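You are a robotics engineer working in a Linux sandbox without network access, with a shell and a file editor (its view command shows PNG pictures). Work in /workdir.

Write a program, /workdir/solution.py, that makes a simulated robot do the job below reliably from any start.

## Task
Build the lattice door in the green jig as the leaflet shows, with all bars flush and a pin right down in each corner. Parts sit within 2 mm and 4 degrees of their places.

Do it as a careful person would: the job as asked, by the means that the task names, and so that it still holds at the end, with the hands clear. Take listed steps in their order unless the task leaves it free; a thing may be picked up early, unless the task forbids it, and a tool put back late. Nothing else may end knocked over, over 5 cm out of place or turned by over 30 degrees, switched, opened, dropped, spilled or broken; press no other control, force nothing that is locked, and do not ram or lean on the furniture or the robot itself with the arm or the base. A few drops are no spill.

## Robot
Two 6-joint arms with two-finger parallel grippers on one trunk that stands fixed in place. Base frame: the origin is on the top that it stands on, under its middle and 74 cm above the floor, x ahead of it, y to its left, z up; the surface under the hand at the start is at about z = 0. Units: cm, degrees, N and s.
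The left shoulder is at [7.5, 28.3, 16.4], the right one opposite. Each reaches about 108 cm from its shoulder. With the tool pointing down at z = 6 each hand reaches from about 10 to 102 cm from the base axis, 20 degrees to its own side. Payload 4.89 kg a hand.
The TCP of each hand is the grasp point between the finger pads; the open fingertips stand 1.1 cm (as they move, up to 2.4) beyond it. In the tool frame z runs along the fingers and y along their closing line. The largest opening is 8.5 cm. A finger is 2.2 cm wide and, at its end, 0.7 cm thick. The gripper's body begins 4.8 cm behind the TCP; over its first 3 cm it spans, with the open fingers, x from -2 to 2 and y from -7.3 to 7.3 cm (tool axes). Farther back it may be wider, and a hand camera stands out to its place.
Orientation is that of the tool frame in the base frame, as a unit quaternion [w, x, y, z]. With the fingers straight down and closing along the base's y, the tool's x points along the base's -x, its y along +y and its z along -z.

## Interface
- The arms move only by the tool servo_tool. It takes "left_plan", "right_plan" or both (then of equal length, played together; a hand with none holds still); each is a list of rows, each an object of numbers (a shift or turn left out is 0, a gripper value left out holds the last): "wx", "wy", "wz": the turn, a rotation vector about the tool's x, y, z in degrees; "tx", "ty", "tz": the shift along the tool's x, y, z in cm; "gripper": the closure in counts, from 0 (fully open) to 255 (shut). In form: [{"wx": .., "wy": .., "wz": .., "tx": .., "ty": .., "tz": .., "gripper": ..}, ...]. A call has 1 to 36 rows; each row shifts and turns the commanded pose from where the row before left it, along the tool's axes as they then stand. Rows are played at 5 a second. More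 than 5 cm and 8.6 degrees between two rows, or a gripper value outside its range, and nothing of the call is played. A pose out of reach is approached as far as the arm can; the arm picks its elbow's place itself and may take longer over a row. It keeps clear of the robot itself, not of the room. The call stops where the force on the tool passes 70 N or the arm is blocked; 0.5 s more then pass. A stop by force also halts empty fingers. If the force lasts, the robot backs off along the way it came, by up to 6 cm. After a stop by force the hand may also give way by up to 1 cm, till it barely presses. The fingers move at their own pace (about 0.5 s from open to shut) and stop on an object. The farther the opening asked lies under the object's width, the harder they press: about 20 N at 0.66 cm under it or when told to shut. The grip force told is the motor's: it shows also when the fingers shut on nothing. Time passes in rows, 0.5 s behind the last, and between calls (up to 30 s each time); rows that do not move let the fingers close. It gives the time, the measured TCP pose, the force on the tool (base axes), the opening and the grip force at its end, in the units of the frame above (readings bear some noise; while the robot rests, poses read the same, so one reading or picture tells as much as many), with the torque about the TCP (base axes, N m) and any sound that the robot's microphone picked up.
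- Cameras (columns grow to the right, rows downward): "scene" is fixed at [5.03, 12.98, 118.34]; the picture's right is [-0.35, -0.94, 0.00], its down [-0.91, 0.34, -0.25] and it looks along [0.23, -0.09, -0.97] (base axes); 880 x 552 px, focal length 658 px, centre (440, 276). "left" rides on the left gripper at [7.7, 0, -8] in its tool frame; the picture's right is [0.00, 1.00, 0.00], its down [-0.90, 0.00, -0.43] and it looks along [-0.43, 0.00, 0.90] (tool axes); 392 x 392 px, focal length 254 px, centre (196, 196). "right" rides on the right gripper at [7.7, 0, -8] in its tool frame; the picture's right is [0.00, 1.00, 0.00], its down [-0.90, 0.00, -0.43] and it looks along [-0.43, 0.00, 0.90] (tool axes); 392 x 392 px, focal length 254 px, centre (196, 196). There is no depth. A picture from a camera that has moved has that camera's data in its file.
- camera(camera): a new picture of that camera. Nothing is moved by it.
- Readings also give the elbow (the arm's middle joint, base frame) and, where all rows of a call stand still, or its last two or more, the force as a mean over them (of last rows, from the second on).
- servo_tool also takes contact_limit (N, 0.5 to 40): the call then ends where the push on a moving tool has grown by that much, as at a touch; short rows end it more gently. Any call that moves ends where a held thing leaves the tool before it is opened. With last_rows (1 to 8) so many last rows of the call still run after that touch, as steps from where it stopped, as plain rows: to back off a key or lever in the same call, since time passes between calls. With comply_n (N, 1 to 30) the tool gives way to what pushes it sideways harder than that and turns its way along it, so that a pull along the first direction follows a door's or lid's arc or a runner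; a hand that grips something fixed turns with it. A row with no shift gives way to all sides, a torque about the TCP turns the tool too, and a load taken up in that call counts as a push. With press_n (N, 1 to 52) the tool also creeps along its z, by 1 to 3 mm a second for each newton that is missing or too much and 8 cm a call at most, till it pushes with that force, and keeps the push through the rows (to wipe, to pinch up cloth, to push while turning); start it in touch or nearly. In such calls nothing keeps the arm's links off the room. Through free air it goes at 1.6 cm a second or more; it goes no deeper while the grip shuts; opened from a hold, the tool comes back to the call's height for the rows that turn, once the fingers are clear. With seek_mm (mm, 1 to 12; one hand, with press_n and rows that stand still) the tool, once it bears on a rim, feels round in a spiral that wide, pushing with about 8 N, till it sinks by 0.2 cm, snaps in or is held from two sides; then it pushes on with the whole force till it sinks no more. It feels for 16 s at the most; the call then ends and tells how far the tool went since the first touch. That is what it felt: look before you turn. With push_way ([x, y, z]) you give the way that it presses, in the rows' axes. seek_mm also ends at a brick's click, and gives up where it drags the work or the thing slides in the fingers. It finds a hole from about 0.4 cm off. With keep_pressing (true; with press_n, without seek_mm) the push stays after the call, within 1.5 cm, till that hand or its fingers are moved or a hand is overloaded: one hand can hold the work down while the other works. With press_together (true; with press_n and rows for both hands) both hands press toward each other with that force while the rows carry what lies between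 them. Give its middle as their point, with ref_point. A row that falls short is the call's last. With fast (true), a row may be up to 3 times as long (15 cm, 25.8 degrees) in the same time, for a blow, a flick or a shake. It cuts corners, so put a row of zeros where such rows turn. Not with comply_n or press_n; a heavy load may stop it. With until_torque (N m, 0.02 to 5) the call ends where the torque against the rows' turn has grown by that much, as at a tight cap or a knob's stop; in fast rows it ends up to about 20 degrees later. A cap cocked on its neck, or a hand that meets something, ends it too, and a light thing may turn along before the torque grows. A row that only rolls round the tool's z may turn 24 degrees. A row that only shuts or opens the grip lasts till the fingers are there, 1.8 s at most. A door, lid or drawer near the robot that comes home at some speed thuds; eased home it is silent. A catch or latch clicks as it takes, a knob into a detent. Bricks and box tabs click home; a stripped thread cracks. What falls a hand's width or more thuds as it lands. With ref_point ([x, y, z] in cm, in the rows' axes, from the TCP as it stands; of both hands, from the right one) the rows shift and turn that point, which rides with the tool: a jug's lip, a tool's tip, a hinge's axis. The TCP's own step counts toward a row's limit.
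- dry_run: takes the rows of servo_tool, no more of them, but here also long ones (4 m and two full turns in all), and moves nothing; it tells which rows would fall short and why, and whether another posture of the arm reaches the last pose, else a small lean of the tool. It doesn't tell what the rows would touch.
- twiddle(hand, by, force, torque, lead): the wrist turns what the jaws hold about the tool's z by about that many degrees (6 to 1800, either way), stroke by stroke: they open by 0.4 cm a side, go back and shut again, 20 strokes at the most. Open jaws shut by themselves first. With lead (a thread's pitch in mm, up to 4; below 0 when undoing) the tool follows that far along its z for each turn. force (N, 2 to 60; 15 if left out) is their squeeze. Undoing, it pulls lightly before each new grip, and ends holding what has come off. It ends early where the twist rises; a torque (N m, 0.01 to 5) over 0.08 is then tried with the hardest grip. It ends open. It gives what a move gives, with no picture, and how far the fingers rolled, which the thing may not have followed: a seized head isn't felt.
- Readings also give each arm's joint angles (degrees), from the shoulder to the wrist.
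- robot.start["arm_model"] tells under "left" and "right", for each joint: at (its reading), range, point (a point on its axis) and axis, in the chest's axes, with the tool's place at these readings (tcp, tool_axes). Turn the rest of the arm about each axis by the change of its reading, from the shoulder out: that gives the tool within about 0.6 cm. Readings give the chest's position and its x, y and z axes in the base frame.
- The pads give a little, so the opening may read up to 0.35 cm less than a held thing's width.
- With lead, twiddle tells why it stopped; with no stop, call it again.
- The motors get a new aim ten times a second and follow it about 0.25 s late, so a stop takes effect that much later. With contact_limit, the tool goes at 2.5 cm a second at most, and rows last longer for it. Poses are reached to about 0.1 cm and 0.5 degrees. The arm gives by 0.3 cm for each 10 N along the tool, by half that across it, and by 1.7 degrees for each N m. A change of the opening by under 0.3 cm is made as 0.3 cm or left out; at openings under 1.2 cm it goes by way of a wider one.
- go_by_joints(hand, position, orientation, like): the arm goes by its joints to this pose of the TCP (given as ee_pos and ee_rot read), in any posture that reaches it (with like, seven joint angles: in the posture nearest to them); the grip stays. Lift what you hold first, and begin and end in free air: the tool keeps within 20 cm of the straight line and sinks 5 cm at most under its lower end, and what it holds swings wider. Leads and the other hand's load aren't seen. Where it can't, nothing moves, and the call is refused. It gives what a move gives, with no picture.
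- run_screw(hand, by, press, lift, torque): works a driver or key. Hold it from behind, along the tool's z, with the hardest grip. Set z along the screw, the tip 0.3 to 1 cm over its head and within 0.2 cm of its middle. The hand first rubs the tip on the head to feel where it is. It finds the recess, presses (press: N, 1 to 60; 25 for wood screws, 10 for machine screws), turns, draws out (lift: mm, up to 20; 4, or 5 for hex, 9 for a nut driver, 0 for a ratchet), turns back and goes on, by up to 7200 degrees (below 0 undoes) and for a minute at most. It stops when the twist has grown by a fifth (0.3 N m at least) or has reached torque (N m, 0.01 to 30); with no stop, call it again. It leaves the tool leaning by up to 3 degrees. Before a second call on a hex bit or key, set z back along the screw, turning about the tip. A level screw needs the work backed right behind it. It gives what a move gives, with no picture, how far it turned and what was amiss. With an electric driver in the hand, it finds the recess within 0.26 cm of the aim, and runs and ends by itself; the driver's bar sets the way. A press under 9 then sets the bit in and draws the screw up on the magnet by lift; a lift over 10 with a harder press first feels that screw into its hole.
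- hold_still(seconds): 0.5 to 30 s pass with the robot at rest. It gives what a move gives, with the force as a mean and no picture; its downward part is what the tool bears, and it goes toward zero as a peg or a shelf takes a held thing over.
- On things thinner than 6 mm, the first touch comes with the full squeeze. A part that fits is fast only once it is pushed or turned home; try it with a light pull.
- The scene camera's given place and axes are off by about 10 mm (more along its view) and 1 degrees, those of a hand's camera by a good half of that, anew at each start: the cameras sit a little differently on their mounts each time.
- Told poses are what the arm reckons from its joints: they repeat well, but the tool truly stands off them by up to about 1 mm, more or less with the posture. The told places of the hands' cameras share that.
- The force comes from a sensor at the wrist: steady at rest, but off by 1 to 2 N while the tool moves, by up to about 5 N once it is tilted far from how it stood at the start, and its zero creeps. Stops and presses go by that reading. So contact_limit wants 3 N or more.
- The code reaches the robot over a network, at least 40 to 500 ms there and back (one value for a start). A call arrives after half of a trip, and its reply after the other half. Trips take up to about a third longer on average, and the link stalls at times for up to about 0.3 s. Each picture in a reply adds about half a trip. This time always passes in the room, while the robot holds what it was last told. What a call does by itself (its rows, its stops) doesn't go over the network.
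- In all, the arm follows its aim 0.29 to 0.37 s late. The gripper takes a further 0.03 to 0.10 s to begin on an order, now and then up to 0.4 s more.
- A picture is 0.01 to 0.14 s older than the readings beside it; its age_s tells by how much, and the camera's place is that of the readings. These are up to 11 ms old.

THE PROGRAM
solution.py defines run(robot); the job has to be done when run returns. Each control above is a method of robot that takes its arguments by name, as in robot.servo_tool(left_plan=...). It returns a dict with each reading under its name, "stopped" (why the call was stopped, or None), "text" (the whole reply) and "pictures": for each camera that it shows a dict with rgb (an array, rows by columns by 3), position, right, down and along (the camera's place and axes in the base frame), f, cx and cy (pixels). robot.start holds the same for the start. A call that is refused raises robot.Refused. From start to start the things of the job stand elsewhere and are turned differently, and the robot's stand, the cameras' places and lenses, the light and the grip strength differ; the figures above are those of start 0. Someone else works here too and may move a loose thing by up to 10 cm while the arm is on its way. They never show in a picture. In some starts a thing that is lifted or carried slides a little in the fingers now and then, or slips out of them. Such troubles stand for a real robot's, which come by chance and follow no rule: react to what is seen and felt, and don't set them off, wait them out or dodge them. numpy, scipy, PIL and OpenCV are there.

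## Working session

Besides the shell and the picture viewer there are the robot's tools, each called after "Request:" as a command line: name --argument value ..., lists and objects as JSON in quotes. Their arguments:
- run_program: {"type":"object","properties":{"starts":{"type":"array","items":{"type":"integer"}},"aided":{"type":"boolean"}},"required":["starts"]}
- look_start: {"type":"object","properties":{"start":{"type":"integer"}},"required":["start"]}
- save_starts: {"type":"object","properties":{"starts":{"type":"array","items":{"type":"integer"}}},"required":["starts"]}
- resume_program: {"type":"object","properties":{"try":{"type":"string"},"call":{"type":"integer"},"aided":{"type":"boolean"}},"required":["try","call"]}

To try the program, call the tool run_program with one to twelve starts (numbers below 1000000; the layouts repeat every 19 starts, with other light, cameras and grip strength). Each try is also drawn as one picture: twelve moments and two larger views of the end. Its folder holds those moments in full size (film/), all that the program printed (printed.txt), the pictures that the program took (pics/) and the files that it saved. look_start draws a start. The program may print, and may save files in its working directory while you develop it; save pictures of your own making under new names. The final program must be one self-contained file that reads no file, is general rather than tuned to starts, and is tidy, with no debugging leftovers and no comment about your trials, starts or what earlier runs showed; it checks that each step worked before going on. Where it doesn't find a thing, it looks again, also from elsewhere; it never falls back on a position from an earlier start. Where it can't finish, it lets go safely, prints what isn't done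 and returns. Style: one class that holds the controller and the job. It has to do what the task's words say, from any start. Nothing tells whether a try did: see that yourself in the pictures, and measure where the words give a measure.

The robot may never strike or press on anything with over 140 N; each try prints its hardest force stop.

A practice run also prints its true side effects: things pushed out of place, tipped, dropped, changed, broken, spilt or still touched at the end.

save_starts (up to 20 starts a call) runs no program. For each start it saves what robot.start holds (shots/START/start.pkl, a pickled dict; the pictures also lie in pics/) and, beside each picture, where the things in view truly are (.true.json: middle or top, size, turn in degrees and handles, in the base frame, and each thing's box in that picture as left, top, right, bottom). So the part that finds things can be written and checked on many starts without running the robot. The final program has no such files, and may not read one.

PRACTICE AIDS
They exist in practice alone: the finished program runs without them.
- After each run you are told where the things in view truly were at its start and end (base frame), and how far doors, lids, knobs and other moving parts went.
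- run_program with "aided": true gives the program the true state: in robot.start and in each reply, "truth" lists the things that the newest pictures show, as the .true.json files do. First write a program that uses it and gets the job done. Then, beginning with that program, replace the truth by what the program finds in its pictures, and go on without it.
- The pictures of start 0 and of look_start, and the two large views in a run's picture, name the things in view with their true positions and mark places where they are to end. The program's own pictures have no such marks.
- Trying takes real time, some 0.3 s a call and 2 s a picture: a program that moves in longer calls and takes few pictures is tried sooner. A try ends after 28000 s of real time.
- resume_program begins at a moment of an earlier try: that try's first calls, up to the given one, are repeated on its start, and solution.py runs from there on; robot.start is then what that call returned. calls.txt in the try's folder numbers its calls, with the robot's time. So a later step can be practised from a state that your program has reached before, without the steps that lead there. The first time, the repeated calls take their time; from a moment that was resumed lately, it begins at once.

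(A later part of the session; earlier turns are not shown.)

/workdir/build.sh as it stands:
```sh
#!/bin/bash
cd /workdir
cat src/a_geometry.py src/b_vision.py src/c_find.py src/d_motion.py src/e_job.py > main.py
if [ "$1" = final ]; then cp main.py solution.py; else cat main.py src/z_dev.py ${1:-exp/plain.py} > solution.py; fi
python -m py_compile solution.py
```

```bash
cd /workdir && cat src/e_job.py src/z_dev.py exp/plain.py
```

```text
# ---------------------------------------------------------------- the job

PARKING = {'left': frame(51, 33, 58) @ DOWN, 'right': frame(51, -33, 58) @ DOWN}
SURVEY = {'left': [(46, 30), (28, 14), (30, 38), (40, 58)],
          'right': [(48, -50), (28, -56), (24, -36), (16, -18), (20, 2), (46, 12), (46, -20)]}
TRAVEL_HEIGHT = 5.4
FINGER_PLAY = 0.7


class LatticeDoor:
    """The controller of both arms and the job of building the door."""

    def __init__(self, robot):
        self.robot = robot
        self.tool, self.opening = {}, {}
        self.take_in(robot.start)
        self.mount = dict.fromkeys(BASES, CAMERA_MOUNT)
        self.cast, self.jig, self.table = {}, {}, {}
        self.leaflet = frame(48, 0)
        self.hand = 'right'
        self.load = None
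        self.surveys, self.leads, self.taken, self.built = [], {}, [], []

    def note(self, *words):
        print('   ', *words)

    # ------------------------------------------------------------ moving

    def take_in(self, reply):
        for hand in BASES:
            w, x, y, z = reply[f'{hand}_ee_rot']
            self.tool[hand] = rigid(reply[f'{hand}_ee_pos'], Rotation.from_quat((x, y, z, w)).as_matrix())
            self.opening[hand] = reply[f'{hand}_grip_width']
        return reply

    @property
    def here(self):
        return self.tool[self.hand]

    def play(self, rows, **options):
        """Plays rows with the working hand, in several calls if need be. Returns the last reply."""
        for begin in range(0, len(rows), 36):
            reply = self.take_in(self.robot.servo_tool(**{f'{self.hand}_plan': rows[begin:begin + 36]}, **options))
            if reply['stopped']:
                break
        return reply

    def rows_through(self, goals, stride=4.0):
        return rows_for(self.here, path_through([unwound(self.hand, pose) for pose in (self.here, *goals)], stride))

    def is_at(self, goal, within=0.5):
        error = step_between(self.here, goal)
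        return norm(error[:3]) < within and norm(error[3:]) < 4 * within

    def move(self, *goals, stride=4.0, **options):
        """Goes straight through the goals. Tells whether the hand arrived."""
        self.play(self.rows_through(goals, stride), **options)
        return self.is_at(goals[-1])

    def balls(self, opening=0):
        hand = hand_balls(max(self.opening[self.hand], opening))
        return hand if self.load is None else np.r_[hand, part_balls(self.load.shape, self.load.held)]

    def travel(self, goal, opening=None):
        """Rises clear of the work and goes to the goal round whatever is in the way. Tells whether it arrived."""
        rise = min(TRAVEL_HEIGHT, lowest(goal[None], self.balls())[0]) - lowest(self.here[None], self.balls())[0]
        lifts = [raised(self.here, h) for h in np.linspace(0, rise, int(rise / 2.2) + 2)[1:]] if rise > 0.3 else []
        way = route(self.hand, [self.here, *lifts][-1], goal, self.balls(opening or 0), self.leaflet)
        rows = rows_for(self.here, [*lifts, *way])
        if opening is not None:
            rows[len(lifts)].update(grip(opening))
        self.play(rows)
        return self.is_at(goal)

    def can_reach(self, *goals):
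        rows = self.rows_through(goals, 8)
        return 'fall short' not in self.robot.dry_run(**{f'{self.hand}_plan': rows[:36]})['text']

    def work_with(self, hand):
        """Makes this hand the working one, with the other parked high up."""
        if hand != self.hand:
            self.travel(PARKING[self.hand], WIDE_OPEN)
            self.hand = hand

    def press(self, rows, force):
        return self.play(rows, press_n=force, push_way=(-self.here[2, :3]).tolist())

    def touch(self, place, force):
        """Presses the shut fingertips on a place from above. Returns the height at which they rest."""
        turn = self.here[:3, :3]
        corner = turn @ (FINGER_HALF_WIDTH * np.clip(-10 * turn[2, 0], -1, 1), 0, tip_length(0))
        self.move(rigid(place + (0, 0, 0.25) - corner, turn), stride=1.5, contact_limit=force)
        for _ in range(4):
            before = self.here[2, 3]
            reply = self.press([{}] * 5, force)
            if reply[f'{self.hand}_force'][2] > 0.4 * force or before - self.here[2, 3] < 0.05:
                break
        return self.here[2, 3] + corner[2]

    # ------------------------------------------------------------ looking

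    def shoot(self):
        """A new picture of the hand's camera. Its axes tell the tool's more finely than the readings."""
        hand = self.hand
        picture = self.robot.camera(camera=hand)['pictures'][hand]
        axes = Rotation.from_matrix(np.transpose([picture[name] for name in ('right', 'down', 'along')]))
        self.tool[hand] = tool = rigid(self.here[:3, 3], axes.as_matrix() @ CAMERA_MOUNT[:3, :3].T)
        rgb = np.asarray(picture['rgb'], np.float32)
        if hand not in self.cast:
            self.cast[hand] = colour_cast(rgb)
        shot = Record(hand=hand, tool=tool, camera=tool @ self.mount[hand], opening=self.opening[hand],
                      f=picture['f'], centre=np.array([picture['cx'], picture['cy']]) - 0.5,
                      layers=colour_layers(rgb, self.cast[hand]))
        shot.free = free_view(shot, 3 if hand in self.jig else 16)
        return shot

    def look(self, target, distance, yaw=None, pitch=10, unlike=None):
        """Takes a picture of the target from the easy pose that is most like the one asked."""
        if yaw is None:
            yaw = wrist_of(self.hand, frame(*target))[1]
        choices = np.array(list(product(range(-165, 181, 15), (0, 12, -12, 24, 36, 48), (0, 5, 10))))
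        tools = np.array([view_pose(target, distance + c[2], yaw + c[0], pitch + c[1]) for c in choices])
        costs = np.abs(choices) @ (1 / 40, 1 / 12, 1 / 4) + awkwardness(self.hand, tools, WIDE_OPEN, self.leaflet)
        costs += 5 * np.maximum(TRAVEL_HEIGHT - lowest(tools, hand_balls(WIDE_OPEN)), 0)
        if unlike is not None:
            apart = norm((tools @ CAMERA_MOUNT)[:, :3, 2] - unlike.camera[:3, 2], axis=1)
            costs += 30 * np.maximum(0.6 - apart, 0)
        self.travel(tools[np.argmin(costs)], WIDE_OPEN)
        return self.shoot()

    def calibrate(self):
        """Finds the jig, and from views of it the camera's true place on the hand."""
        hand, shots = self.hand, []
        for x, y in ((36, 0), (36, 18), (36, -18), (46, 0), (26, 0)):
            shots.append(self.look((x, y, 0), 48, 0, 15))
            rough = find_jig(shots)
            if rough is not None:
                break
        else:
            raise RuntimeError('the jig is not to be seen')
        self.leaflet = frame(rough[0, 3] + 17, rough[1, 3])
        shots.append(self.look(rough[:3, 3], 34, -50, 15))
        corners = [placed(rough, (12.5 * u, 8.5 * v, 1.2)) for u, v in ((-1, 1), (-1, -1), (1, -1), (1, 1))]
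        shots += [self.look(corner, 19, yaw, 5) for corner, yaw in zip(corners, (-80, -25, 25, 80))]
        self.travel(frame(*rough[:2, 3], 4.8, yaw=60) @ DOWN, 0)
        self.table[hand] = self.touch(placed(rough, (0, 0, 1.2)), 6) - 1.2
        spread = (3, 3, 0.001, 0.03, 0.03, 3)
        jig = fit(shots, JIG, rough, spread, coarse_to_fine(JIG, 24), mount_spread=(1, 1, 1, 1, 1, 1))
        self.note(hand, 'table', self.table[hand], step_between(np.eye(4), jig), score_of(shots, JIG, jig),
                  step_between(shots[0].tool @ CAMERA_MOUNT, shots[0].camera))
        if score_of(shots, JIG, jig) < 0.6:
            raise RuntimeError('the jig could not be measured')
        self.jig[hand], self.mount[hand] = jig, inv(shots[0].tool) @ shots[0].camera
        self.surveys += shots[:-4]

    def survey(self, shift=(0, 0)):
        """Looks over the working hand's side of the table."""
        self.surveys += [self.look((*np.add(spot, shift), 0), 38, pitch=20) for spot in SURVEY[self.hand]]
        leaflet = find_leaflet(self.surveys, self.jig[self.hand])
        self.leaflet = self.leaflet if leaflet is None else leaflet
        self.note('leaflet', None if leaflet is None else step_between(np.eye(4), leaflet))

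    def known(self):
        """The jig and what is built in it."""
        jig = self.jig[self.hand]
        return [(JIG, jig)] + [(shape, jig @ place) for shape, place in self.built]

    def next_lead(self, shape):
        """The rough pose of a part that the surveys show and that has not been tried; or None."""
        if shape.name not in self.leads:
            masks = self.known() + self.taken
            found = (find_pins(self.surveys, masks) if shape is PIN
                     else find_bars(self.surveys, shape, (35, 0), 68, masks))
            self.leads[shape.name] = [pose for score, pose in found if score > 0.25
                                      and gap_to_leaflet(self.leaflet, pose[:3, 3]) > 0]
            self.note('leads', [(round(float(a), 2), p[:2, 3].round(1).tolist()) for a, p in found])
        leads = self.leads[shape.name]
        while leads:
            lead = leads.pop(0)
            if all(norm(lead[:2, 3] - pose[:2, 3]) > 1.5 for kind, pose in self.taken if kind is shape):
                return lead
        return None

    def examine_bar(self, shape, rough):
        """Measures a bar that lies near a rough pose. Returns its pose and the pictures, or None."""
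        heading = wrist_of(self.hand, rough)[1]
        yaw = heading + wrapped(2 * (yaw_of(rough) - heading)) / 2
        shots, known = [self.look(rough[:3, 3], shape.half[0] + 12, yaw, 20)], self.known()
        found = find_bars(shots, shape, rough[:2, 3], 11, known)
        if not found:
            return None
        near = max(found, key=lambda pair: pair[0] - norm(pair[1][:2, 3] - rough[:2, 3]) / 30)[1]
        pose = resting_bar(shots[0], shape, near, known)
        self.note('seen', [round(float(a), 2) for a, _ in found], step_between(np.eye(4), pose), score_of(shots, shape, pose, known))
        if score_of(shots, shape, pose, known) < 0.75:
            shots.append(self.look(near[:3, 3], shape.half[0] + 14, yaw + 90, 0, shots[0]))
            pose = propped_bar(shots, shape, near, known)
            self.note('propped', step_between(np.eye(4), pose), score_of(shots, shape, pose, known))
        return (pose, shots) if score_of(shots, shape, pose, known) > 0.6 else None

    def examine_pin(self, rough):
        """Measures a pin near a rough pose. Returns its pose and the pictures, or None."""
        known = self.known()
        shots = [self.look(rough[:3, 3], 20, wrist_of(self.hand, rough)[1] + 40, 0)]
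        near = [pose for _, pose in find_pins(shots, known) if norm(pose[:2, 3] - rough[:2, 3]) < 12]
        if not near:
            return None
        rough = min(near, key=lambda pose: norm(pose[:2, 3] - rough[:2, 3]))
        shots.append(self.look(rough[:3, 3], 18, wrist_of(self.hand, rough)[1] - 40, 0, shots[0]))
        pose = resting_pin(shots, rough, known)
        if pose is not None:
            self.note('seen', pose[:3, 3], pose[:3, 2], score_of(shots, PIN, pose, known))
        return (pose, shots) if pose is not None and score_of(shots, PIN, pose, known) > 0.5 else None

    # ------------------------------------------------------------ one part

    def choose_grasp(self, shape, pose, shots, place):
        """The easiest grasp, in the part's frame, that is clear of other things and serves its place."""
        opening = 2 * shape.half[1] + FINGER_PLAY
        costs, grasps = pin_grasps() if shape is PIN else bar_grasps(shape.half[2], shape is SHORT_BAR)
        tools = pose @ grasps
        costs = costs + awkwardness(self.hand, tools, opening, self.leaflet)
        costs += np.abs(wrapped(twist_of(self.hand, tools) - twist_of(self.hand, self.here))) / 200
        fingers = carried(tools, finger_points(opening))
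        heights = fingers[..., 2].min(1)
        blocked = inside(fingers, self.known())
        for colour, top in (('red', 3.6 if shape is PIN else 1.8), ('wood', 1.6 if shape is PIN else 1.2)):
            spots = fingers * (1, 1, 0) + (0, 0, top if shape is not PIN or colour == 'wood' else 2.6)
            shown = np.min([top_view([shot], colour, spots) for shot in shots], axis=0) > 0
            blocked |= shown & (fingers[..., 2] < top + 0.1)
        costs += 20 * blocked.mean(1) + 100 * np.maximum(0.1 - heights, 0)
        best = np.argsort(costs)[:30]
        ends = np.min([awkwardness(self.hand, end @ grasps[best], opening, self.leaflet)
                       for end in equal_places(shape, place)], axis=0)
        for choice in best[np.argsort(costs[best] + ends)]:
            if self.can_reach(standoff(tools[choice]), tools[choice]):
                self.note('grasp', costs[choice], step_between(DOWN, grasps[choice]), blocked.mean(1)[choice])
                return grasps[choice]
        return None

    def pick(self, shape, pose, shots, grasp):
        """Takes the part, after a last look at it. Tells whether it is in the hand."""
        width, known = 2 * shape.half[1], self.known()
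        if not self.travel(standoff(pose @ grasp), width + FINGER_PLAY):
            return False
        shot = self.shoot()
        spread = (0.1, 0.1, 0.03, 0.3, 0.3, 0.01) if shape is PIN else (0.2, 0.2, 0.02, 0.1, 0.1, 0.5)
        new = fit([*shots, shot], shape, pose, spread, coarse_to_fine(shape, 0), known)
        self.note('late look', step_between(pose, new), score_of([shot], shape, new, known))
        pose = new
        if score_of([shot], shape, pose, known) < 0.45:
            return False
        start = self.here
        if self.move(pose @ grasp @ frame(z=-2.2), pose @ grasp, stride=1.1, contact_limit=6):
            error = step_between(pose @ grasp, self.here)
            self.note('at grasp', error)
            self.play([grip(0)])
            if abs(self.opening[self.hand] - width) < 0.3:
                self.load = Record(shape=shape, held=inv(grasp @ pose_of(error * (1, 0, 1, 0, 1, 0))), source=pose)
                self.taken.append((shape, pose))
                if slack(self.hand, raised(self.here, 3)[None])[0] < 0:
                    self.move(self.here @ frame(z=-4), stride=2)
                return True
            self.play([grip(max(width, self.opening[self.hand]) + FINGER_PLAY)])
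        self.move(start, stride=2)
        return False

    def holds(self):
        return self.opening[self.hand] > 2 * self.load.shape.half[1] - 0.35

    def measure_load(self):
        """Measures how the part sits in the fingers, where it may have slid."""
        shot, shape = self.shoot(), self.load.shape
        guess = shot.tool @ self.load.held
        if shape is PIN:
            firm = fit([shot], PIN, guess, (0.05, 0.05, 0.3, 0.3, 0.3, 0.01), coarse_to_fine(shape, 12))
            loose = fit([shot], PIN, firm, (0.3, 0.3, 0.5, 5, 5, 0.01), coarse_to_fine(shape, 12))
        else:
            firm = fit([shot], shape, guess, (0.3, 0.1, 0.01, 0.1, 0.05, 0.5), coarse_to_fine(shape, 6))
            loose = fit([shot], shape, guess, (0.5, 0.1, 0.5, 0.1, 3, 0.5), coarse_to_fine(shape, 24))
        scores = [score_of([shot], shape, pose) for pose in (firm, loose)]
        self.note('in hand', step_between(guess, firm), step_between(guess, loose), np.round(scores, 2))
        self.load.held = inv(shot.tool) @ (loose if scores[1] > scores[0] + 0.1 else firm)

    def carry(self, place):
        """Brings the held part over its place. Returns the pose that it is to take there, or None."""
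        load = self.load
        ends = equal_places(load.shape, place)
        tools = ends @ inv(load.held)
        costs = awkwardness(self.hand, tools, 2 * load.shape.half[1], self.leaflet)
        costs += np.abs(twist_of(self.hand, tools) - twist_of(self.hand, self.here)) / 100
        end = ends[np.argmin(costs)]
        arrived = self.travel(raised(end, TRAVEL_HEIGHT + load.shape.half[2] - end[2, 3]) @ inv(load.held))
        return end if arrived and self.holds() else None

    def insert(self, end):
        """Lowers the held part into its place, feeling round where it catches."""
        shape, held = self.load.shape, self.load.held
        goal = end @ inv(held)
        short = max(0, 3.15 - lowest(goal[None], hand_balls(0))[0]) if shape is PIN else 0
        self.move(raised(goal, 2.1), stride=1.5)
        self.note('over', step_between(raised(end, 2.1), self.here @ held))
        self.move(raised(goal, short - 0.1), stride=0.35, contact_limit=7)
        self.note('down', step_between(end, self.here @ held), short)
        for radius in (0.12, 0.2, 0.3):
            if self.here[2, 3] - goal[2, 3] < short + 0.12 or not self.holds():
                break
            if shape is PIN:
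                self.play([{}] * 4, press_n=10, seek_mm=3 + 10 * radius, push_way=(-self.here[2, :3]).tolist())
            else:
                self.press(rows_for(goal, [end @ offset @ inv(held) for offset in wiggle(radius, 2 * radius, 2)]), 7)
            self.note('wiggled', step_between(end, self.here @ held))

    def let_go(self):
        """Opens the fingers, draws them off the part and shuts them over it. Returns the part's pose."""
        pose = self.here @ self.load.held
        top = placed(pose, corners_of(np.outer(self.load.shape.half, (-1, 1))))[:, 2].max()
        rise = top + 0.6 - lowest(self.here[None], hand_balls(0)[:4])[0]
        rows = self.rows_through([raised(self.here, rise)], 1.2)
        self.play([grip(2 * self.load.shape.half[1] + FINGER_PLAY), *rows, grip(0)])
        self.load = None
        return pose

    def is_seated(self, shape, place):
        """Presses on the part, and tells whether its top is as low as it has to be."""
        top = placed(place, (0, 0, shape.half[2]))
        height = self.touch(top, 10) - self.table[self.hand] - top[2]
        self.note('top', height)
        return abs(height) < 0.14

    def install(self, shape, place):
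        """Finds a part of this shape and seats it in its place in the jig."""
        lead, surveys = None, 0
        for _ in range(12):
            lead = self.next_lead(shape) if lead is None else lead
            if lead is None:
                if surveys == 2:
                    break
                surveys += 1
                self.surveys, self.leads, self.taken = [], {}, []
                for hand in sorted(BASES, key=lambda hand: hand != self.hand):
                    self.work_with(hand)
                    self.survey((3 * surveys, -4 * surveys))
                continue
            self.work_with(min(BASES, key=lambda hand: norm(lead[:2, 3] - BASES[hand]) + 35 * (hand != self.hand)))
            target = self.jig[self.hand] @ place
            seen = self.examine_pin(lead) if shape is PIN else self.examine_bar(shape, lead)
            grasp = seen and self.choose_grasp(shape, *seen, target)
            if grasp is None:
                lead = None
                continue
            lead = seen[0]
            if not self.pick(shape, *seen, grasp):
                continue
            end = self.carry(target)
            if end is None:
                lead = self.here @ self.load.held
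                if self.holds():
                    raise RuntimeError('the jig is out of reach')
                self.load = None
                continue
            self.measure_load()
            self.insert(end)
            lead = self.let_go()
            if self.is_seated(shape, target):
                self.built.append((shape, place))
                return
        raise RuntimeError(f'no {shape.name} could be found and seated')

    def prepare(self):
        plans = {f'{hand}_plan': rows_for(self.tool[hand], wound(np.linspace(
            unwound(hand, self.tool[hand]), unwound(hand, PARKING[hand]), 21)[1:])) for hand in BASES}
        self.take_in(self.robot.servo_tool(**plans))
        for hand in ('right', 'left'):
            self.work_with(hand)
            self.calibrate()
            self.survey()


# ======== development harness
import pickle, json, os, time, traceback
np.set_printoptions(precision=3, suppress=True, linewidth=200)
SHAPES = {s.name: s for s in (JIG, STILE, RAIL, LONG_BAR, SHORT_BAR, PIN)}

class Pk(pickle.Pickler):
    def persistent_id(s, o):
        if isinstance(o, Record):
            for k, v in SHAPES.items():
                if o is v: return k
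class Unpk(pickle.Unpickler):
    def persistent_load(s, k): return SHAPES[k]

class Spy:
    def __init__(s, robot):
        s.r = robot; s.start = robot.start; s.Refused = robot.Refused; s.n = 0; s.log = []; s.t0 = time.time()
    def __getattr__(s, name):
        def call(**k):
            s.n += 1
            try: r = getattr(s.r, name)(**k)
            except Exception as e:
                print('  #%d %s REFUSED %s' % (s.n, name, e)); raise
            h = 'left' if 'left_plan' in k or k.get('hand') == 'left' or k.get('camera') == 'left' else 'right'
            ex = [a for a in r['text'].split('\n') if a and not a.startswith(('time_s', 'left_', 'right_', 'chest', 'left joints', 'right joints'))]
            opts = {a: b for a, b in k.items() if not a.endswith('_plan') and a != 'push_way'}
            if 'left_ee_pos' in r and name != 'dry_run':
                print('  #%d %s[%d] %s t=%.0f p=%s F=%s T=%s w=%s/%s %s %s' % (s.n, h[0], len(k.get(h + '_plan', [])), opts or '', r['time_s'], r[h + '_ee_pos'], r.get(h + '_mean force') or r[h + '_force'], r[h + '_ft_torque'], r[h + '_grip_width'], r[h + '_finger_force'], ('STOPPED ' + r['stopped']) if r['stopped'] else '', ' / '.join(ex)[:260]))
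            elif name == 'dry_run': print('  #%d dry %s' % (s.n, r['text'][:260].replace('\n', ' / ')))
            s.log.append((name, k, {a: b for a, b in r.items()}))
            return r
        return call

class Dev(LatticeDoor):
    shots = []; base = 0
    def shoot(s):
        hand = s.hand; shot = super().shoot(); shot.n = s.robot.n
        pic = s.robot.log[-1][2]['pictures'][hand]
        s.shots.append(dict(n=shot.n, hand=hand, tool=shot.tool, camera=shot.camera, opening=shot.opening, f=shot.f, rgb=pic['rgb'], cast=s.cast[hand]))
        shot.raw = pic['rgb']
        print('  #%d shot %d' % (shot.n, len(s.shots) - 1))
        return shot
    def snapshot(s, tag):
        st = {k: v for k, v in s.__dict__.items() if k not in ('robot',)}
        st['surveys'] = [Record(**{k: v for k, v in x.__dict__.items() if k not in ('layers', 'free')}) for x in s.surveys]
        with open('state_%d.pkl' % (s.robot.n + s.base), 'wb') as f: Pk(f).dump(st)
        print('== %s at call %d (real %.0f s, cpu %.0f s)' % (tag, s.robot.n + s.base, time.time() - s.robot.t0, time.process_time()))
    def restore(s, path):
        s.__dict__.update(Unpk(open(path, 'rb')).load()); s.take_in(s.robot.start)
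        s.base = int(path.split('_')[-1][:-4])
        for x in s.surveys: x.layers = colour_layers(x.raw.astype(np.float32), s.cast[x.hand]); x.free = free_view(x, 3)

def run(robot):
    spy = Spy(robot); job = Dev(spy)
    try:
        experiment(job)
    except Exception:
        traceback.print_exc(); print(traceback.format_exc())
    finally:
        pickle.dump(dict(shots=job.shots, built=[(a.name, b) for a, b in job.built], mount=job.mount, jig=job.jig, leaflet=job.leaflet), open('rec.pkl', 'wb'))
        print('real', time.time() - spy.t0, 'calls', spy.n)

def experiment(job):
    job.prepare()
    job.snapshot('prepared')
    for shape, place in STEPS:
        job.install(shape, place)
        job.snapshot('done ' + shape.name)
    job.travel(PARKING[job.hand], WIDE_OPEN)
    print('ALL DONE')
```

```bash
cd /workdir && ./build.sh
```

```text
(no output)
```

Request:
run_program --starts '[0,1,2,3]'

```text
start 0: the program ran to its end; ended at 695 s after 367 calls; force stops 0; side effects: none; picture: runs/010_start0/film.png
truly, at the start (base frame, cm): long frame stile middle [28.6, 32.2, 0.9], turned 175.0 degrees; short frame rail middle [40.6, -14.2, 0.9], turned -22.0 degrees; long frame stile middle [37.0, 38.0, 0.9], turned 0.0 degrees; short frame rail middle [9.5, -22.0, 0.9], turned 107.0 degrees; long lattice bar middle [41.1, 43.2, 0.6], turned -174.0 degrees; long lattice bar middle [35.8, 48.1, 0.6], turned 2.0 degrees; long lattice bar middle [39.5, 55.0, 0.6], turned -16.0 degrees; short lattice bar middle [34.7, -21.8, 0.6], turned 1.0 degrees; short lattice bar middle [39.5, -26.2, 0.6], turned 6.0 degrees; short lattice bar middle [35.0, -39.6, 0.6], turned 104.0 degrees; short lattice bar middle [54.5, 6.6, 0.6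], turned 101.0 degrees; corner pin middle [24.0, -15.6, 2.0], turned -90.0 degrees; corner pin middle [24.0, -19.2, 2.0], turned -90.0 degrees; corner pin middle [26.3, -24.8, 1.6], turned 102.0 degrees; corner pin middle [20.1, -33.5, 1.6], turned -59.0 degrees; leaflet middle [70.5, 15.0, 13.3], turned -90.0 degrees
truly, at the end (base frame, cm): long frame stile middle [43.7, 10.0, 2.1], turned -90.0 degrees; short frame rail middle [35.0, 23.7, 2.1], turned 0.0 degrees; long frame stile middle [26.3, 10.0, 2.1], turned 90.0 degrees; short frame rail middle [35.0, -3.7, 2.1], turned -180.0 degrees; long lattice bar middle [31.2, 10.0, 2.4], turned 90.0 degrees; long lattice bar middle [38.8, 10.0, 2.4], turned -90.0 degrees; long lattice bar middle [35.0, 10.0, 2.4], turned -90.0 degrees; short lattice bar middle [35.1, 18.4, 2.4], turned 0.0 degrees; short lattice bar middle [35.0, 14.4, 2.4], turned 0.0 degrees; short lattice bar middle [35.0, 5.6, 2.4], turned -180.0 degrees; short lattice bar middle [35.0, 1.6, 2.4], turned 0.0 degrees
.6] T=[0.09, -0.01, -0.02] w=0.0/10.6  
    top -0.020048014167824313
== done short bar at call 351 (real 2690 s, cpu 62 s)
  #352 r[8]  t=667 p=[37.29, -21.84, 10.04] F=[-1.1, -0.5, -0.7] T=[0.06, -0.1, -0.05] w=8.53/0.1  
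  #353 shot 96
    seen [0.73, 0.38, 0.33, 0.25, 0.22, 0.11] [ 34.657 -21.754   0.6    -0.     -0.      0.599] 1.0
  #354 dry every row is in reach
    grasp 1.0618054583388954 [-1.9   0.   -1.98  0.    0.    0.  ] 0.0
  #355 r[3]  t=670 p=[36.57, -21.73, 7.18] F=[-0.3, -0.3, 0.0] T=[0.04, -0.03, 0.01] w=1.84/0.1  
  #356 shot 97
    late look [-0.005 -0.01  -0.002 -0.     0.004  0.009] 1.0
  #357 r[5] {'contact_limit': 6} t=672 p=[36.58, -21.75, 2.64] F=[-0.3, -0.5, 0.1] T=[0.07, -0.03, 0.0] w=1.84/0.1  
    at grasp [-0.028 -0.006 -0.063  0.002 -0.347 -0.079]
  #358 r[1]  t=674 p=[36.58, -21.75, 2.64] F=[-0.13, -0.33, 0.29] T=[0.08, -0.03, 0.0] w=1.19/20.0  
  #359 r[14]  t=677 p=[36.98, 18.39, 8.04] F=[-0.6, -0.6, -0.4] T=[0.09, -0.07, -0.02] w=1.19/19.7  
  #360 shot 98
    in hand [ 0.     0.023 -0.001 -0.    -0.001 -0.089] [ 0.     0.024 -0.057 -0.    -0.568 -0.068] [0.94 0.94]
  #361 r[1]  t=679 p=[37.01, 18.37, 6.55] F=[0.0, -0.1, -0.3] T=[0.02, 0.0, 0.0] w=1.19/20.0  
    over [ 0.079 -0.017  0.011  0.113  0.121  0.062]
  #362 r[7] {'contact_limit': 7} t=681 p=[36.93, 18.39, 4.86] F=[-0.7, -0.7, -0.6] T=[0.12, -0.1, -0.02] w=1.19/19.2 STOPPED stopped in row 7 (right hand): the force on the tool changed by as much as was asked; the commanded pose now lies on the row's line, as far along as the tool got stopped in row 7 (right hand): the force on the tool changed by as much as was asked; the commanded pose now lies on the row's line, as far along as the tool got
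    down [ 0.011 -0.009  0.409 -0.116 -0.223  0.176] 0
  #363 r[13] {'press_n': 7} t=684 p=[36.97, 18.4, 4.42] F=[-2.2, -2.2, 8.3] T=[-0.02, -0.09, -0.02] w=1.19/20.3  
    wiggled [ 0.056  0.    -0.035 -0.23  -0.338  0.061]
  #364 r[4]  t=687 p=[36.94, 18.38, 5.58] F=[-0.1, -0.6, -0.9] T=[0.08, -0.01, -0.02] w=0.0/14.6  
  #365 r[2] {'contact_limit': 10} t=688 p=[35.12, 18.4, 5.68] F=[-0.6, -0.7, -0.4] T=[0.11, -0.08, 0.0] w=0.0/14.5  
  #366 r[5] {'press_n': 10} t=690 p=[35.15, 18.42, 5.39] F=[-1.65, -2.97, 8.48] T=[0.01, 0.05, 0.03] w=0.0/10.0  
    top 0.008575155004736601
== done short bar at call 366 (real 2827 s, cpu 64 s)
  #367 r[21]  t=695 p=[50.82, -33.05, 57.59] F=[-0.8, -0.2, -0.5] T=[0.01, -0.11, -0.02] w=8.53/0.0  
ALL DONE
real 2845.572782754898 calls 367

start 1: the program ran to its end; ended at 779 s after 497 calls; force stops 1, the hardest at 84 N; side effects: none; picture: runs/010_start1/film.png
truly, at the start (base frame, cm): long frame stile middle [29.2, 31.6, 0.9], turned -4.0 degrees; short frame rail middle [13.4, -15.6, 0.9], turned 100.0 degrees; long frame stile middle [36.4, 38.5, 0.9], turned -3.0 degrees; short frame rail middle [45.2, -14.5, 0.9], turned -1.0 degrees; long lattice bar middle [40.4, 43.7, 0.6], turned -3.0 degrees; long lattice bar middle [32.6, 48.3, 0.6], turned 4.0 degrees; long lattice bar middle [20.3, 59.7, 0.6], turned 145.0 degrees; short lattice bar middle [43.1, -20.7, 0.6], turned -13.0 degrees; short lattice bar middle [38.3, -43.9, 0.6], turned 174.0 degrees; short lattice bar middle [51.7, 6.6, 0.6], turned -76.0 degrees; corner pin middle [24.0, -19.2, 2.0], turned -90.0 degrees; corner pin middle [24.0, -22.8, 2.0], turned -90.0 degrees; corner pin middle [28.1, -32.0, 1.6], turned 95.0 degrees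; leaflet middle [69.1, 14.1, 13.3], turned -84.0 degrees; setting block middle [69.0, 62.0, 1.5], turned -102.0 degrees
truly, at the end (base frame, cm): long frame stile middle [26.3, 10.0, 2.1], turned 90.0 degrees; short frame rail middle [35.0, -3.7, 2.1], turned -180.0 degrees; long frame stile middle [43.7, 10.0, 2.1], turned -90.0 degrees; short frame rail middle [35.0, 23.7, 2.1], turned 0.0 degrees; long lattice bar middle [40.4, 43.7, 0.6], turned -3.0 degrees; long lattice bar middle [35.0, 10.0, 2.4], turned -90.0 degrees; long lattice bar middle [38.8, 10.0, 2.4], turned -90.0 degrees; short lattice bar middle [43.1, -20.7, 0.6], turned -13.0 degrees; short lattice bar middle [41.5, -30.8, 0.6], turned -31.0 degrees; short lattice bar middle [38.3, -43.9, 0.6], turned 174.0 degrees; short lattice bar middle [51.7, 6.6, 0.6], turned -76.0 degrees; corner pin middle [26.3, 23.7, 2.8], turned 165.0 degrees; corner pin middle [43.8, 23.7, 2.8], turned -60.0 degrees; setting block middle [69.0, 62.0, 1.5], turned -102.0 degrees
0.1, 0.05, -0.05] w=8.52/0.1  stops so far: 1, the hardest at 84 N
  #480 shot 133
  #481 r[6]  t=758 p=[22.76, -25.89, 27.66] F=[-0.3, -1.1, 2.0] T=[0.18, -0.08, -0.08] w=8.52/0.0  stops so far: 1, the hardest at 84 N
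  #482 shot 134
  #483 r[6]  t=760 p=[26.76, -5.35, 27.76] F=[-0.7, -0.6, 2.4] T=[0.17, -0.17, -0.01] w=8.52/0.0  stops so far: 1, the hardest at 84 N
  #484 shot 135
  #485 r[7]  t=762 p=[52.73, 4.49, 27.66] F=[-0.8, -0.3, 2.6] T=[0.12, -0.21, -0.02] w=8.52/0.0  stops so far: 1, the hardest at 84 N
  #486 shot 136
  #487 r[9]  t=765 p=[52.81, -27.99, 27.6] F=[-0.1, -0.8, 1.8] T=[0.1, -0.04, -0.07] w=8.52/0.0  stops so far: 1, the hardest at 84 N
  #488 shot 137
    leaflet [59.276 13.543  0.     0.     0.     6.   ]
  #489 r[8]  t=768 p=[50.98, -33.07, 58.04] F=[0.0, 0.1, 0.2] T=[-0.01, 0.02, -0.01] w=8.52/0.1  stops so far: 1, the hardest at 84 N
  #490 l[9]  t=771 p=[53.01, 21.89, 27.62] F=[-1.3, 1.6, -0.5] T=[-0.19, -0.16, 0.08] w=8.52/0.0  stops so far: 1, the hardest at 84 N
  #491 shot 138
  #492 l[7]  t=774 p=[34.7, 5.53, 27.66] F=[-0.5, 2.2, -0.6] T=[-0.22, -0.02, 0.09] w=8.52/0.1  stops so far: 1, the hardest at 84 N
  #493 shot 139
  #494 l[7]  t=776 p=[36.9, 30.04, 27.65] F=[0.0, 0.9, -1.1] T=[-0.1, 0.05, 0.06] w=8.52/0.2  stops so far: 1, the hardest at 84 N
  #495 shot 140
  #496 l[6]  t=779 p=[46.8, 50.45, 27.82] F=[-0.3, 0.8, -2.2] T=[-0.16, 0.04, 0.06] w=8.52/0.0  stops so far: 1, the hardest at 84 N
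  #497 shot 141
    leaflet [59.23  13.527  0.     0.     0.     6.   ]
    leads [(0.14, [69.0, 70.6]), (0.13, [67.6, 70.6]), (0.12, [78.4, 55.4]), (0.11, [70.4, 70.0]), (0.11, [78.6, 56.6]), (0.11, [40.6, 43.6]), (0.1, [66.4, 70.8])]
Traceback (most recent call last):
  File "solution.py", line 1210, in run
    experiment(job)
    ~~~~~~~~~~^^^^^
  File "solution.py", line 1221, in experiment
    job.install(shape, place)
    ~~~~~~~~~~~^^^^^^^^^^^^^^
  File "solution.py", line 1144, in install
    raise RuntimeError(f'no {shape.name} could be found and seated')
RuntimeError: no long bar could be found and seated
Traceback (most recent call last):
  File "solution.py", line 1210, in run
    experiment(job)
    ~~~~~~~~~~^^^^^
  File "solution.py", line 1221, in experiment
    job.install(shape, place)
    ~~~~~~~~~~~^^^^^^^^^^^^^^
  File "solution.py", line 1144, in install
    raise RuntimeError(f'no {shape.name} could be found and seated')
RuntimeError: no long bar could be found and seated

real 2788.417227745056 calls 497

start 2: the program ran to its end; ended at 537 s after 556 calls; force stops 4, the hardest at 85 N; side effects: none; picture: runs/010_start2/film.png
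truly, at the start (base frame, cm): long frame stile middle [23.3, 21.0, 0.9], turned 11.0 degrees; short frame rail middle [8.8, 1.8, 0.9], turned -93.0 degrees; long frame stile middle [36.0, 29.1, 0.9], turned 0.0 degrees; short frame rail middle [32.8, -21.6, 0.9], turned -2.0 degrees; long lattice bar middle [25.3, 34.6, 0.6], turned 1.0 degrees; long lattice bar middle [27.5, 39.8, 0.6], turned -5.0 degrees; long lattice bar middle [31.5, 49.0, 0.6], turned 169.0 degrees; short lattice bar middle [31.7, -28.3, 0.6], turned 4.0 degrees; short lattice bar middle [45.4, -35.5, 0.6], turned 13.0 degrees; short lattice bar middle [33.7, -48.0, 0.6], turned 69.0 degrees; short lattice bar middle [48.7, -1.8, 0.6], turned -89.0 degrees; corner pin middle [33.7, -37.6, 1.6], turned -23.0 degrees; leaflet middle [63.4, 3.6, 13.3], turned -93.0 degrees
truly, at the end (base frame, cm): long frame stile middle [38.7, 0.0, 2.1], turned -90.0 degrees; short frame rail middle [30.0, -13.7, 2.1], turned 180.0 degrees; short frame rail middle [30.0, 13.7, 2.1], turned 0.0 degrees; long lattice bar middle [25.3, 34.6, 0.6], turned 1.0 degrees; long lattice bar middle [27.5, 39.8, 0.6], turned -5.0 degrees; long lattice bar middle [30.0, 0.0, 2.4], turned 90.0 degrees; short lattice bar middle [31.7, -28.3, 0.6], turned 4.0 degrees; short lattice bar middle [45.4, -35.5, 0.6], turned 13.0 degrees; short lattice bar middle [33.7, -48.0, 0.6], turned 69.0 degrees; short lattice bar middle [48.7, -1.8, 0.6], turned -89.0 degrees
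st pose)
  #550 dry left hand would fall short: row 14, 15, 16, 17, 18, 19, 20, 21, 22, 23, 24, 25, 26, 27, 28, 29 (row 14: joint 6 at its end (1 is at the shoulder); short by 1.0 cm and 4.0 degrees; another posture of the arm reaches the last pose)
  #551 dry left hand would fall short: row 22, 23, 24, 25, 26, 27, 28, 29, 30, 31, 32 (row 22: joint 2 at its end (1 is at the shoulder); short by 1.5 cm and 4.0 degrees; another posture of the arm reaches the last pose)
  #552 dry left hand would fall short: row 22, 23, 24, 25, 26, 27, 28, 29, 30, 31, 32, 33 (row 22: joint 2 at its end (1 is at the shoulder); short by 0.4 cm and 1.0 degrees; another posture of the arm reaches the last pose)
  #553 dry left hand would fall short: row 17, 18, 19, 20, 21, 22, 23, 24, 25, 26, 27, 28, 29, 30, 31, 32, 33, 34, 35, 36 (row 17: the arm would meet the robot's body; short by 0.5 cm and 2.0 degrees; no clear posture reaches the last pose from here)
  #554 dry left hand would fall short: row 17, 18, 19, 20, 21, 22, 23, 24, 25, 26, 27, 28, 29, 30, 31, 32, 33, 34, 35, 36 (row 17: the arm would meet the robot's body; short by 0.9 cm and 3.0 degrees; no clear posture reaches the last pose from here)
  #555 dry left hand would fall short: row 11, 12, 13, 14, 15, 16, 17, 18, 19, 20, 21, 22, 23, 24, 25, 26, 27 (row 11: joint 2 at its end (1 is at the shoulder); short by 3.1 cm and 5.0 degrees; another posture of the arm reaches the last pose)
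  #556 dry left hand would fall short: row 14, 15, 16, 17, 18, 19, 20, 21, 22, 23, 24, 25, 26, 27, 28, 29, 30, 31 (row 14: joint 6 at its end (1 is at the shoulder); short by 2.0 cm and 6.0 degrees; another posture of the arm reaches the last pose)
Traceback (most recent call last):
  File "solution.py", line 1210, in run
    experiment(job)
    ~~~~~~~~~~^^^^^
  File "solution.py", line 1221, in experiment
    job.install(shape, place)
    ~~~~~~~~~~~^^^^^^^^^^^^^^
  File "solution.py", line 1144, in install
    raise RuntimeError(f'no {shape.name} could be found and seated')
RuntimeError: no long bar could be found and seated
Traceback (most recent call last):
  File "solution.py", line 1210, in run
    experiment(job)
    ~~~~~~~~~~^^^^^
  File "solution.py", line 1221, in experiment
    job.install(shape, place)
    ~~~~~~~~~~~^^^^^^^^^^^^^^
  File "solution.py", line 1144, in install
    raise RuntimeError(f'no {shape.name} could be found and seated')
RuntimeError: no long bar could be found and seated

real 1896.193757534027 calls 556

start 3: the program ran to its end; ended at 525 s after 241 calls; force stops 0; side effects: none; picture: runs/010_start3/film.png
truly, at the start (base frame, cm): long frame stile middle [40.7, 21.3, 0.9], turned 4.0 degrees; short frame rail middle [42.5, -21.3, 0.9], turned 1.0 degrees; long frame stile middle [39.4, 27.4, 0.9], turned 0.0 degrees; short frame rail middle [50.9, -26.3, 0.9], turned 178.0 degrees; long lattice bar middle [33.3, 32.4, 0.6], turned 5.0 degrees; long lattice bar middle [28.1, 40.6, 0.6], turned 2.0 degrees; long lattice bar middle [40.7, 45.1, 0.6], turned 175.0 degrees; short lattice bar middle [48.1, -31.1, 0.6], turned 5.0 degrees; short lattice bar middle [47.2, -37.3, 0.6], turned -174.0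 degrees; short lattice bar middle [33.7, -50.7, 0.6], turned 167.0 degrees; short lattice bar middle [51.7, -3.8, 0.6], turned -104.0 degrees; corner pin middle [9.1, -11.2, 1.6], turned -161.0 degrees; corner pin middle [24.0, -25.5, 2.0], turned -72.0 degrees; corner pin middle [15.9, -19.5, 1.6], turned -164.0 degrees; corner pin middle [24.3, -41.7, 1.6], turned 48.0 degrees; leaflet middle [69.6, 1.6, 13.3], turned -90.0 degrees
truly, at the end (base frame, cm): long frame stile middle [43.7, 0.0, 2.1], turned -90.0 degrees; short frame rail middle [35.0, -13.7, 2.1], turned -180.0 degrees; long frame stile middle [26.3, 0.0, 2.1], turned 90.0 degrees; short frame rail middle [35.0, 13.7, 2.1], turned 0.0 degrees; long lattice bar middle [33.3, 32.4, 0.6], turned 5.0 degrees; long lattice bar middle [28.1, 40.6, 0.6], turned 2.0 degrees; long lattice bar middle [40.7, 45.1, 0.6], turned 175.0 degrees; short lattice bar middle [48.1, -31.1, 0.6], turned 5.0 degrees; short lattice bar middle [47.2, -37.3, 0.6], turned -174.0 degrees; short lattice bar middle [33.7, -50.7, 0.6], turned 167.0 degrees; short lattice bar middle [51.7, -3.8, 0.6], turned -104.0 degrees; corner pin middle [26.3, -13.7, 2.8], turned -75.0 degrees; corner pin middle [27.4, -14.0, 4.6], turned -44.0 degrees; corner pin middle [27.0, -16.0, 3.2], turned -2.0 degrees
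[0.04, 0.17, 0.05] w=8.51/0.1  
  #218 shot 66
  #219 l[7]  t=491 p=[34.62, 5.45, 27.6] F=[0.9, 0.7, -0.1] T=[-0.1, 0.14, 0.1] w=8.51/0.1  
  #220 shot 67
  #221 l[7]  t=494 p=[36.85, 30.11, 27.7] F=[0.8, -0.7, -0.9] T=[0.1, 0.14, 0.02] w=8.51/0.0  
  #222 shot 68
  #223 l[6]  t=496 p=[46.85, 50.44, 27.61] F=[0.5, -0.3, -0.5] T=[0.04, 0.08, 0.01] w=8.51/0.1  
  #224 shot 69
    leaflet [60.011  1.993  0.     0.     0.     0.   ]
  #225 l[9]  t=500 p=[50.99, 33.05, 58.04] F=[1.1, 0.3, -0.2] T=[-0.03, 0.17, 0.02] w=8.51/0.1  
  #226 r[10]  t=503 p=[54.85, -58.56, 27.8] F=[-0.4, -0.7, 0.1] T=[0.08, -0.06, -0.06] w=8.47/0.0  
  #227 shot 70
  #228 r[6]  t=505 p=[34.45, -64.67, 27.69] F=[-0.2, -0.4, -0.3] T=[0.07, -0.02, -0.03] w=8.47/0.2  
  #229 shot 71
  #230 r[6]  t=508 p=[30.59, -44.57, 27.61] F=[-0.5, -1.7, -0.5] T=[0.24, -0.06, -0.1] w=8.47/0.1  
  #231 shot 72
  #232 r[6]  t=510 p=[22.84, -25.89, 27.66] F=[-0.5, -0.9, 0.5] T=[0.12, -0.09, -0.05] w=8.47/0.1  
  #233 shot 73
  #234 r[6]  t=513 p=[26.74, -5.38, 27.6] F=[-0.1, -0.6, 0.7] T=[0.1, -0.04, -0.04] w=8.47/0.0  
  #235 shot 74
  #236 r[7]  t=516 p=[52.71, 4.48, 27.74] F=[-0.5, -0.4, 0.4] T=[0.06, -0.1, -0.02] w=8.47/0.0  
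  #237 shot 75
  #238 r[9]  t=519 p=[52.95, -28.0, 27.65] F=[0.0, 0.2, 0.6] T=[-0.04, -0.03, -0.01] w=8.47/0.1  
  #239 shot 76
    leaflet [59.973  2.004  0.     0.     0.     0.   ]
    leads [(1.0, [66.1, -8.1]), (0.94, [65.5, -2.6]), (0.93, [67.0, -1.3]), (0.77, [65.0, 5.2]), (0.74, [67.1, -15.3]), (0.71, [26.8, -17.2]), (0.65, [65.8, 15.5]), (0.61, [64.7, 8.1]), (0.42, [64.8, 19.3])]
  #240 r[9]  t=525 p=[26.4, -18.06, 11.67] F=[0.2, -0.6, 0.4] T=[0.1, 0.03, 0.0] w=8.47/0.0  
  #241 shot 77
Traceback (most recent call last):
  File "solution.py", line 1210, in run
    experiment(job)
    ~~~~~~~~~~^^^^^
  File "solution.py", line 1221, in experiment
    job.install(shape, place)
    ~~~~~~~~~~~^^^^^^^^^^^^^^
  File "solution.py", line 1144, in install
    raise RuntimeError(f'no {shape.name} could be found and seated')
RuntimeError: no pin could be found and seated
Traceback (most recent call last):
  File "solution.py", line 1210, in run
    experiment(job)
    ~~~~~~~~~~^^^^^
  File "solution.py", line 1221, in experiment
    job.install(shape, place)
    ~~~~~~~~~~~^^^^^^^^^^^^^^
  File "solution.py", line 1144, in install
    raise RuntimeError(f'no {shape.name} could be found and seated')
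RuntimeError: no pin could be found and seated

real 2201.1698400974274 calls 241
```

```bash
cd /workdir; ls runs
```

```text
002_start0
003_start0
004_start0
005_start0
005_start19
006_start0
007_start0
008_start0
009_start0
010_start0
010_start1
010_start2
010_start3
```

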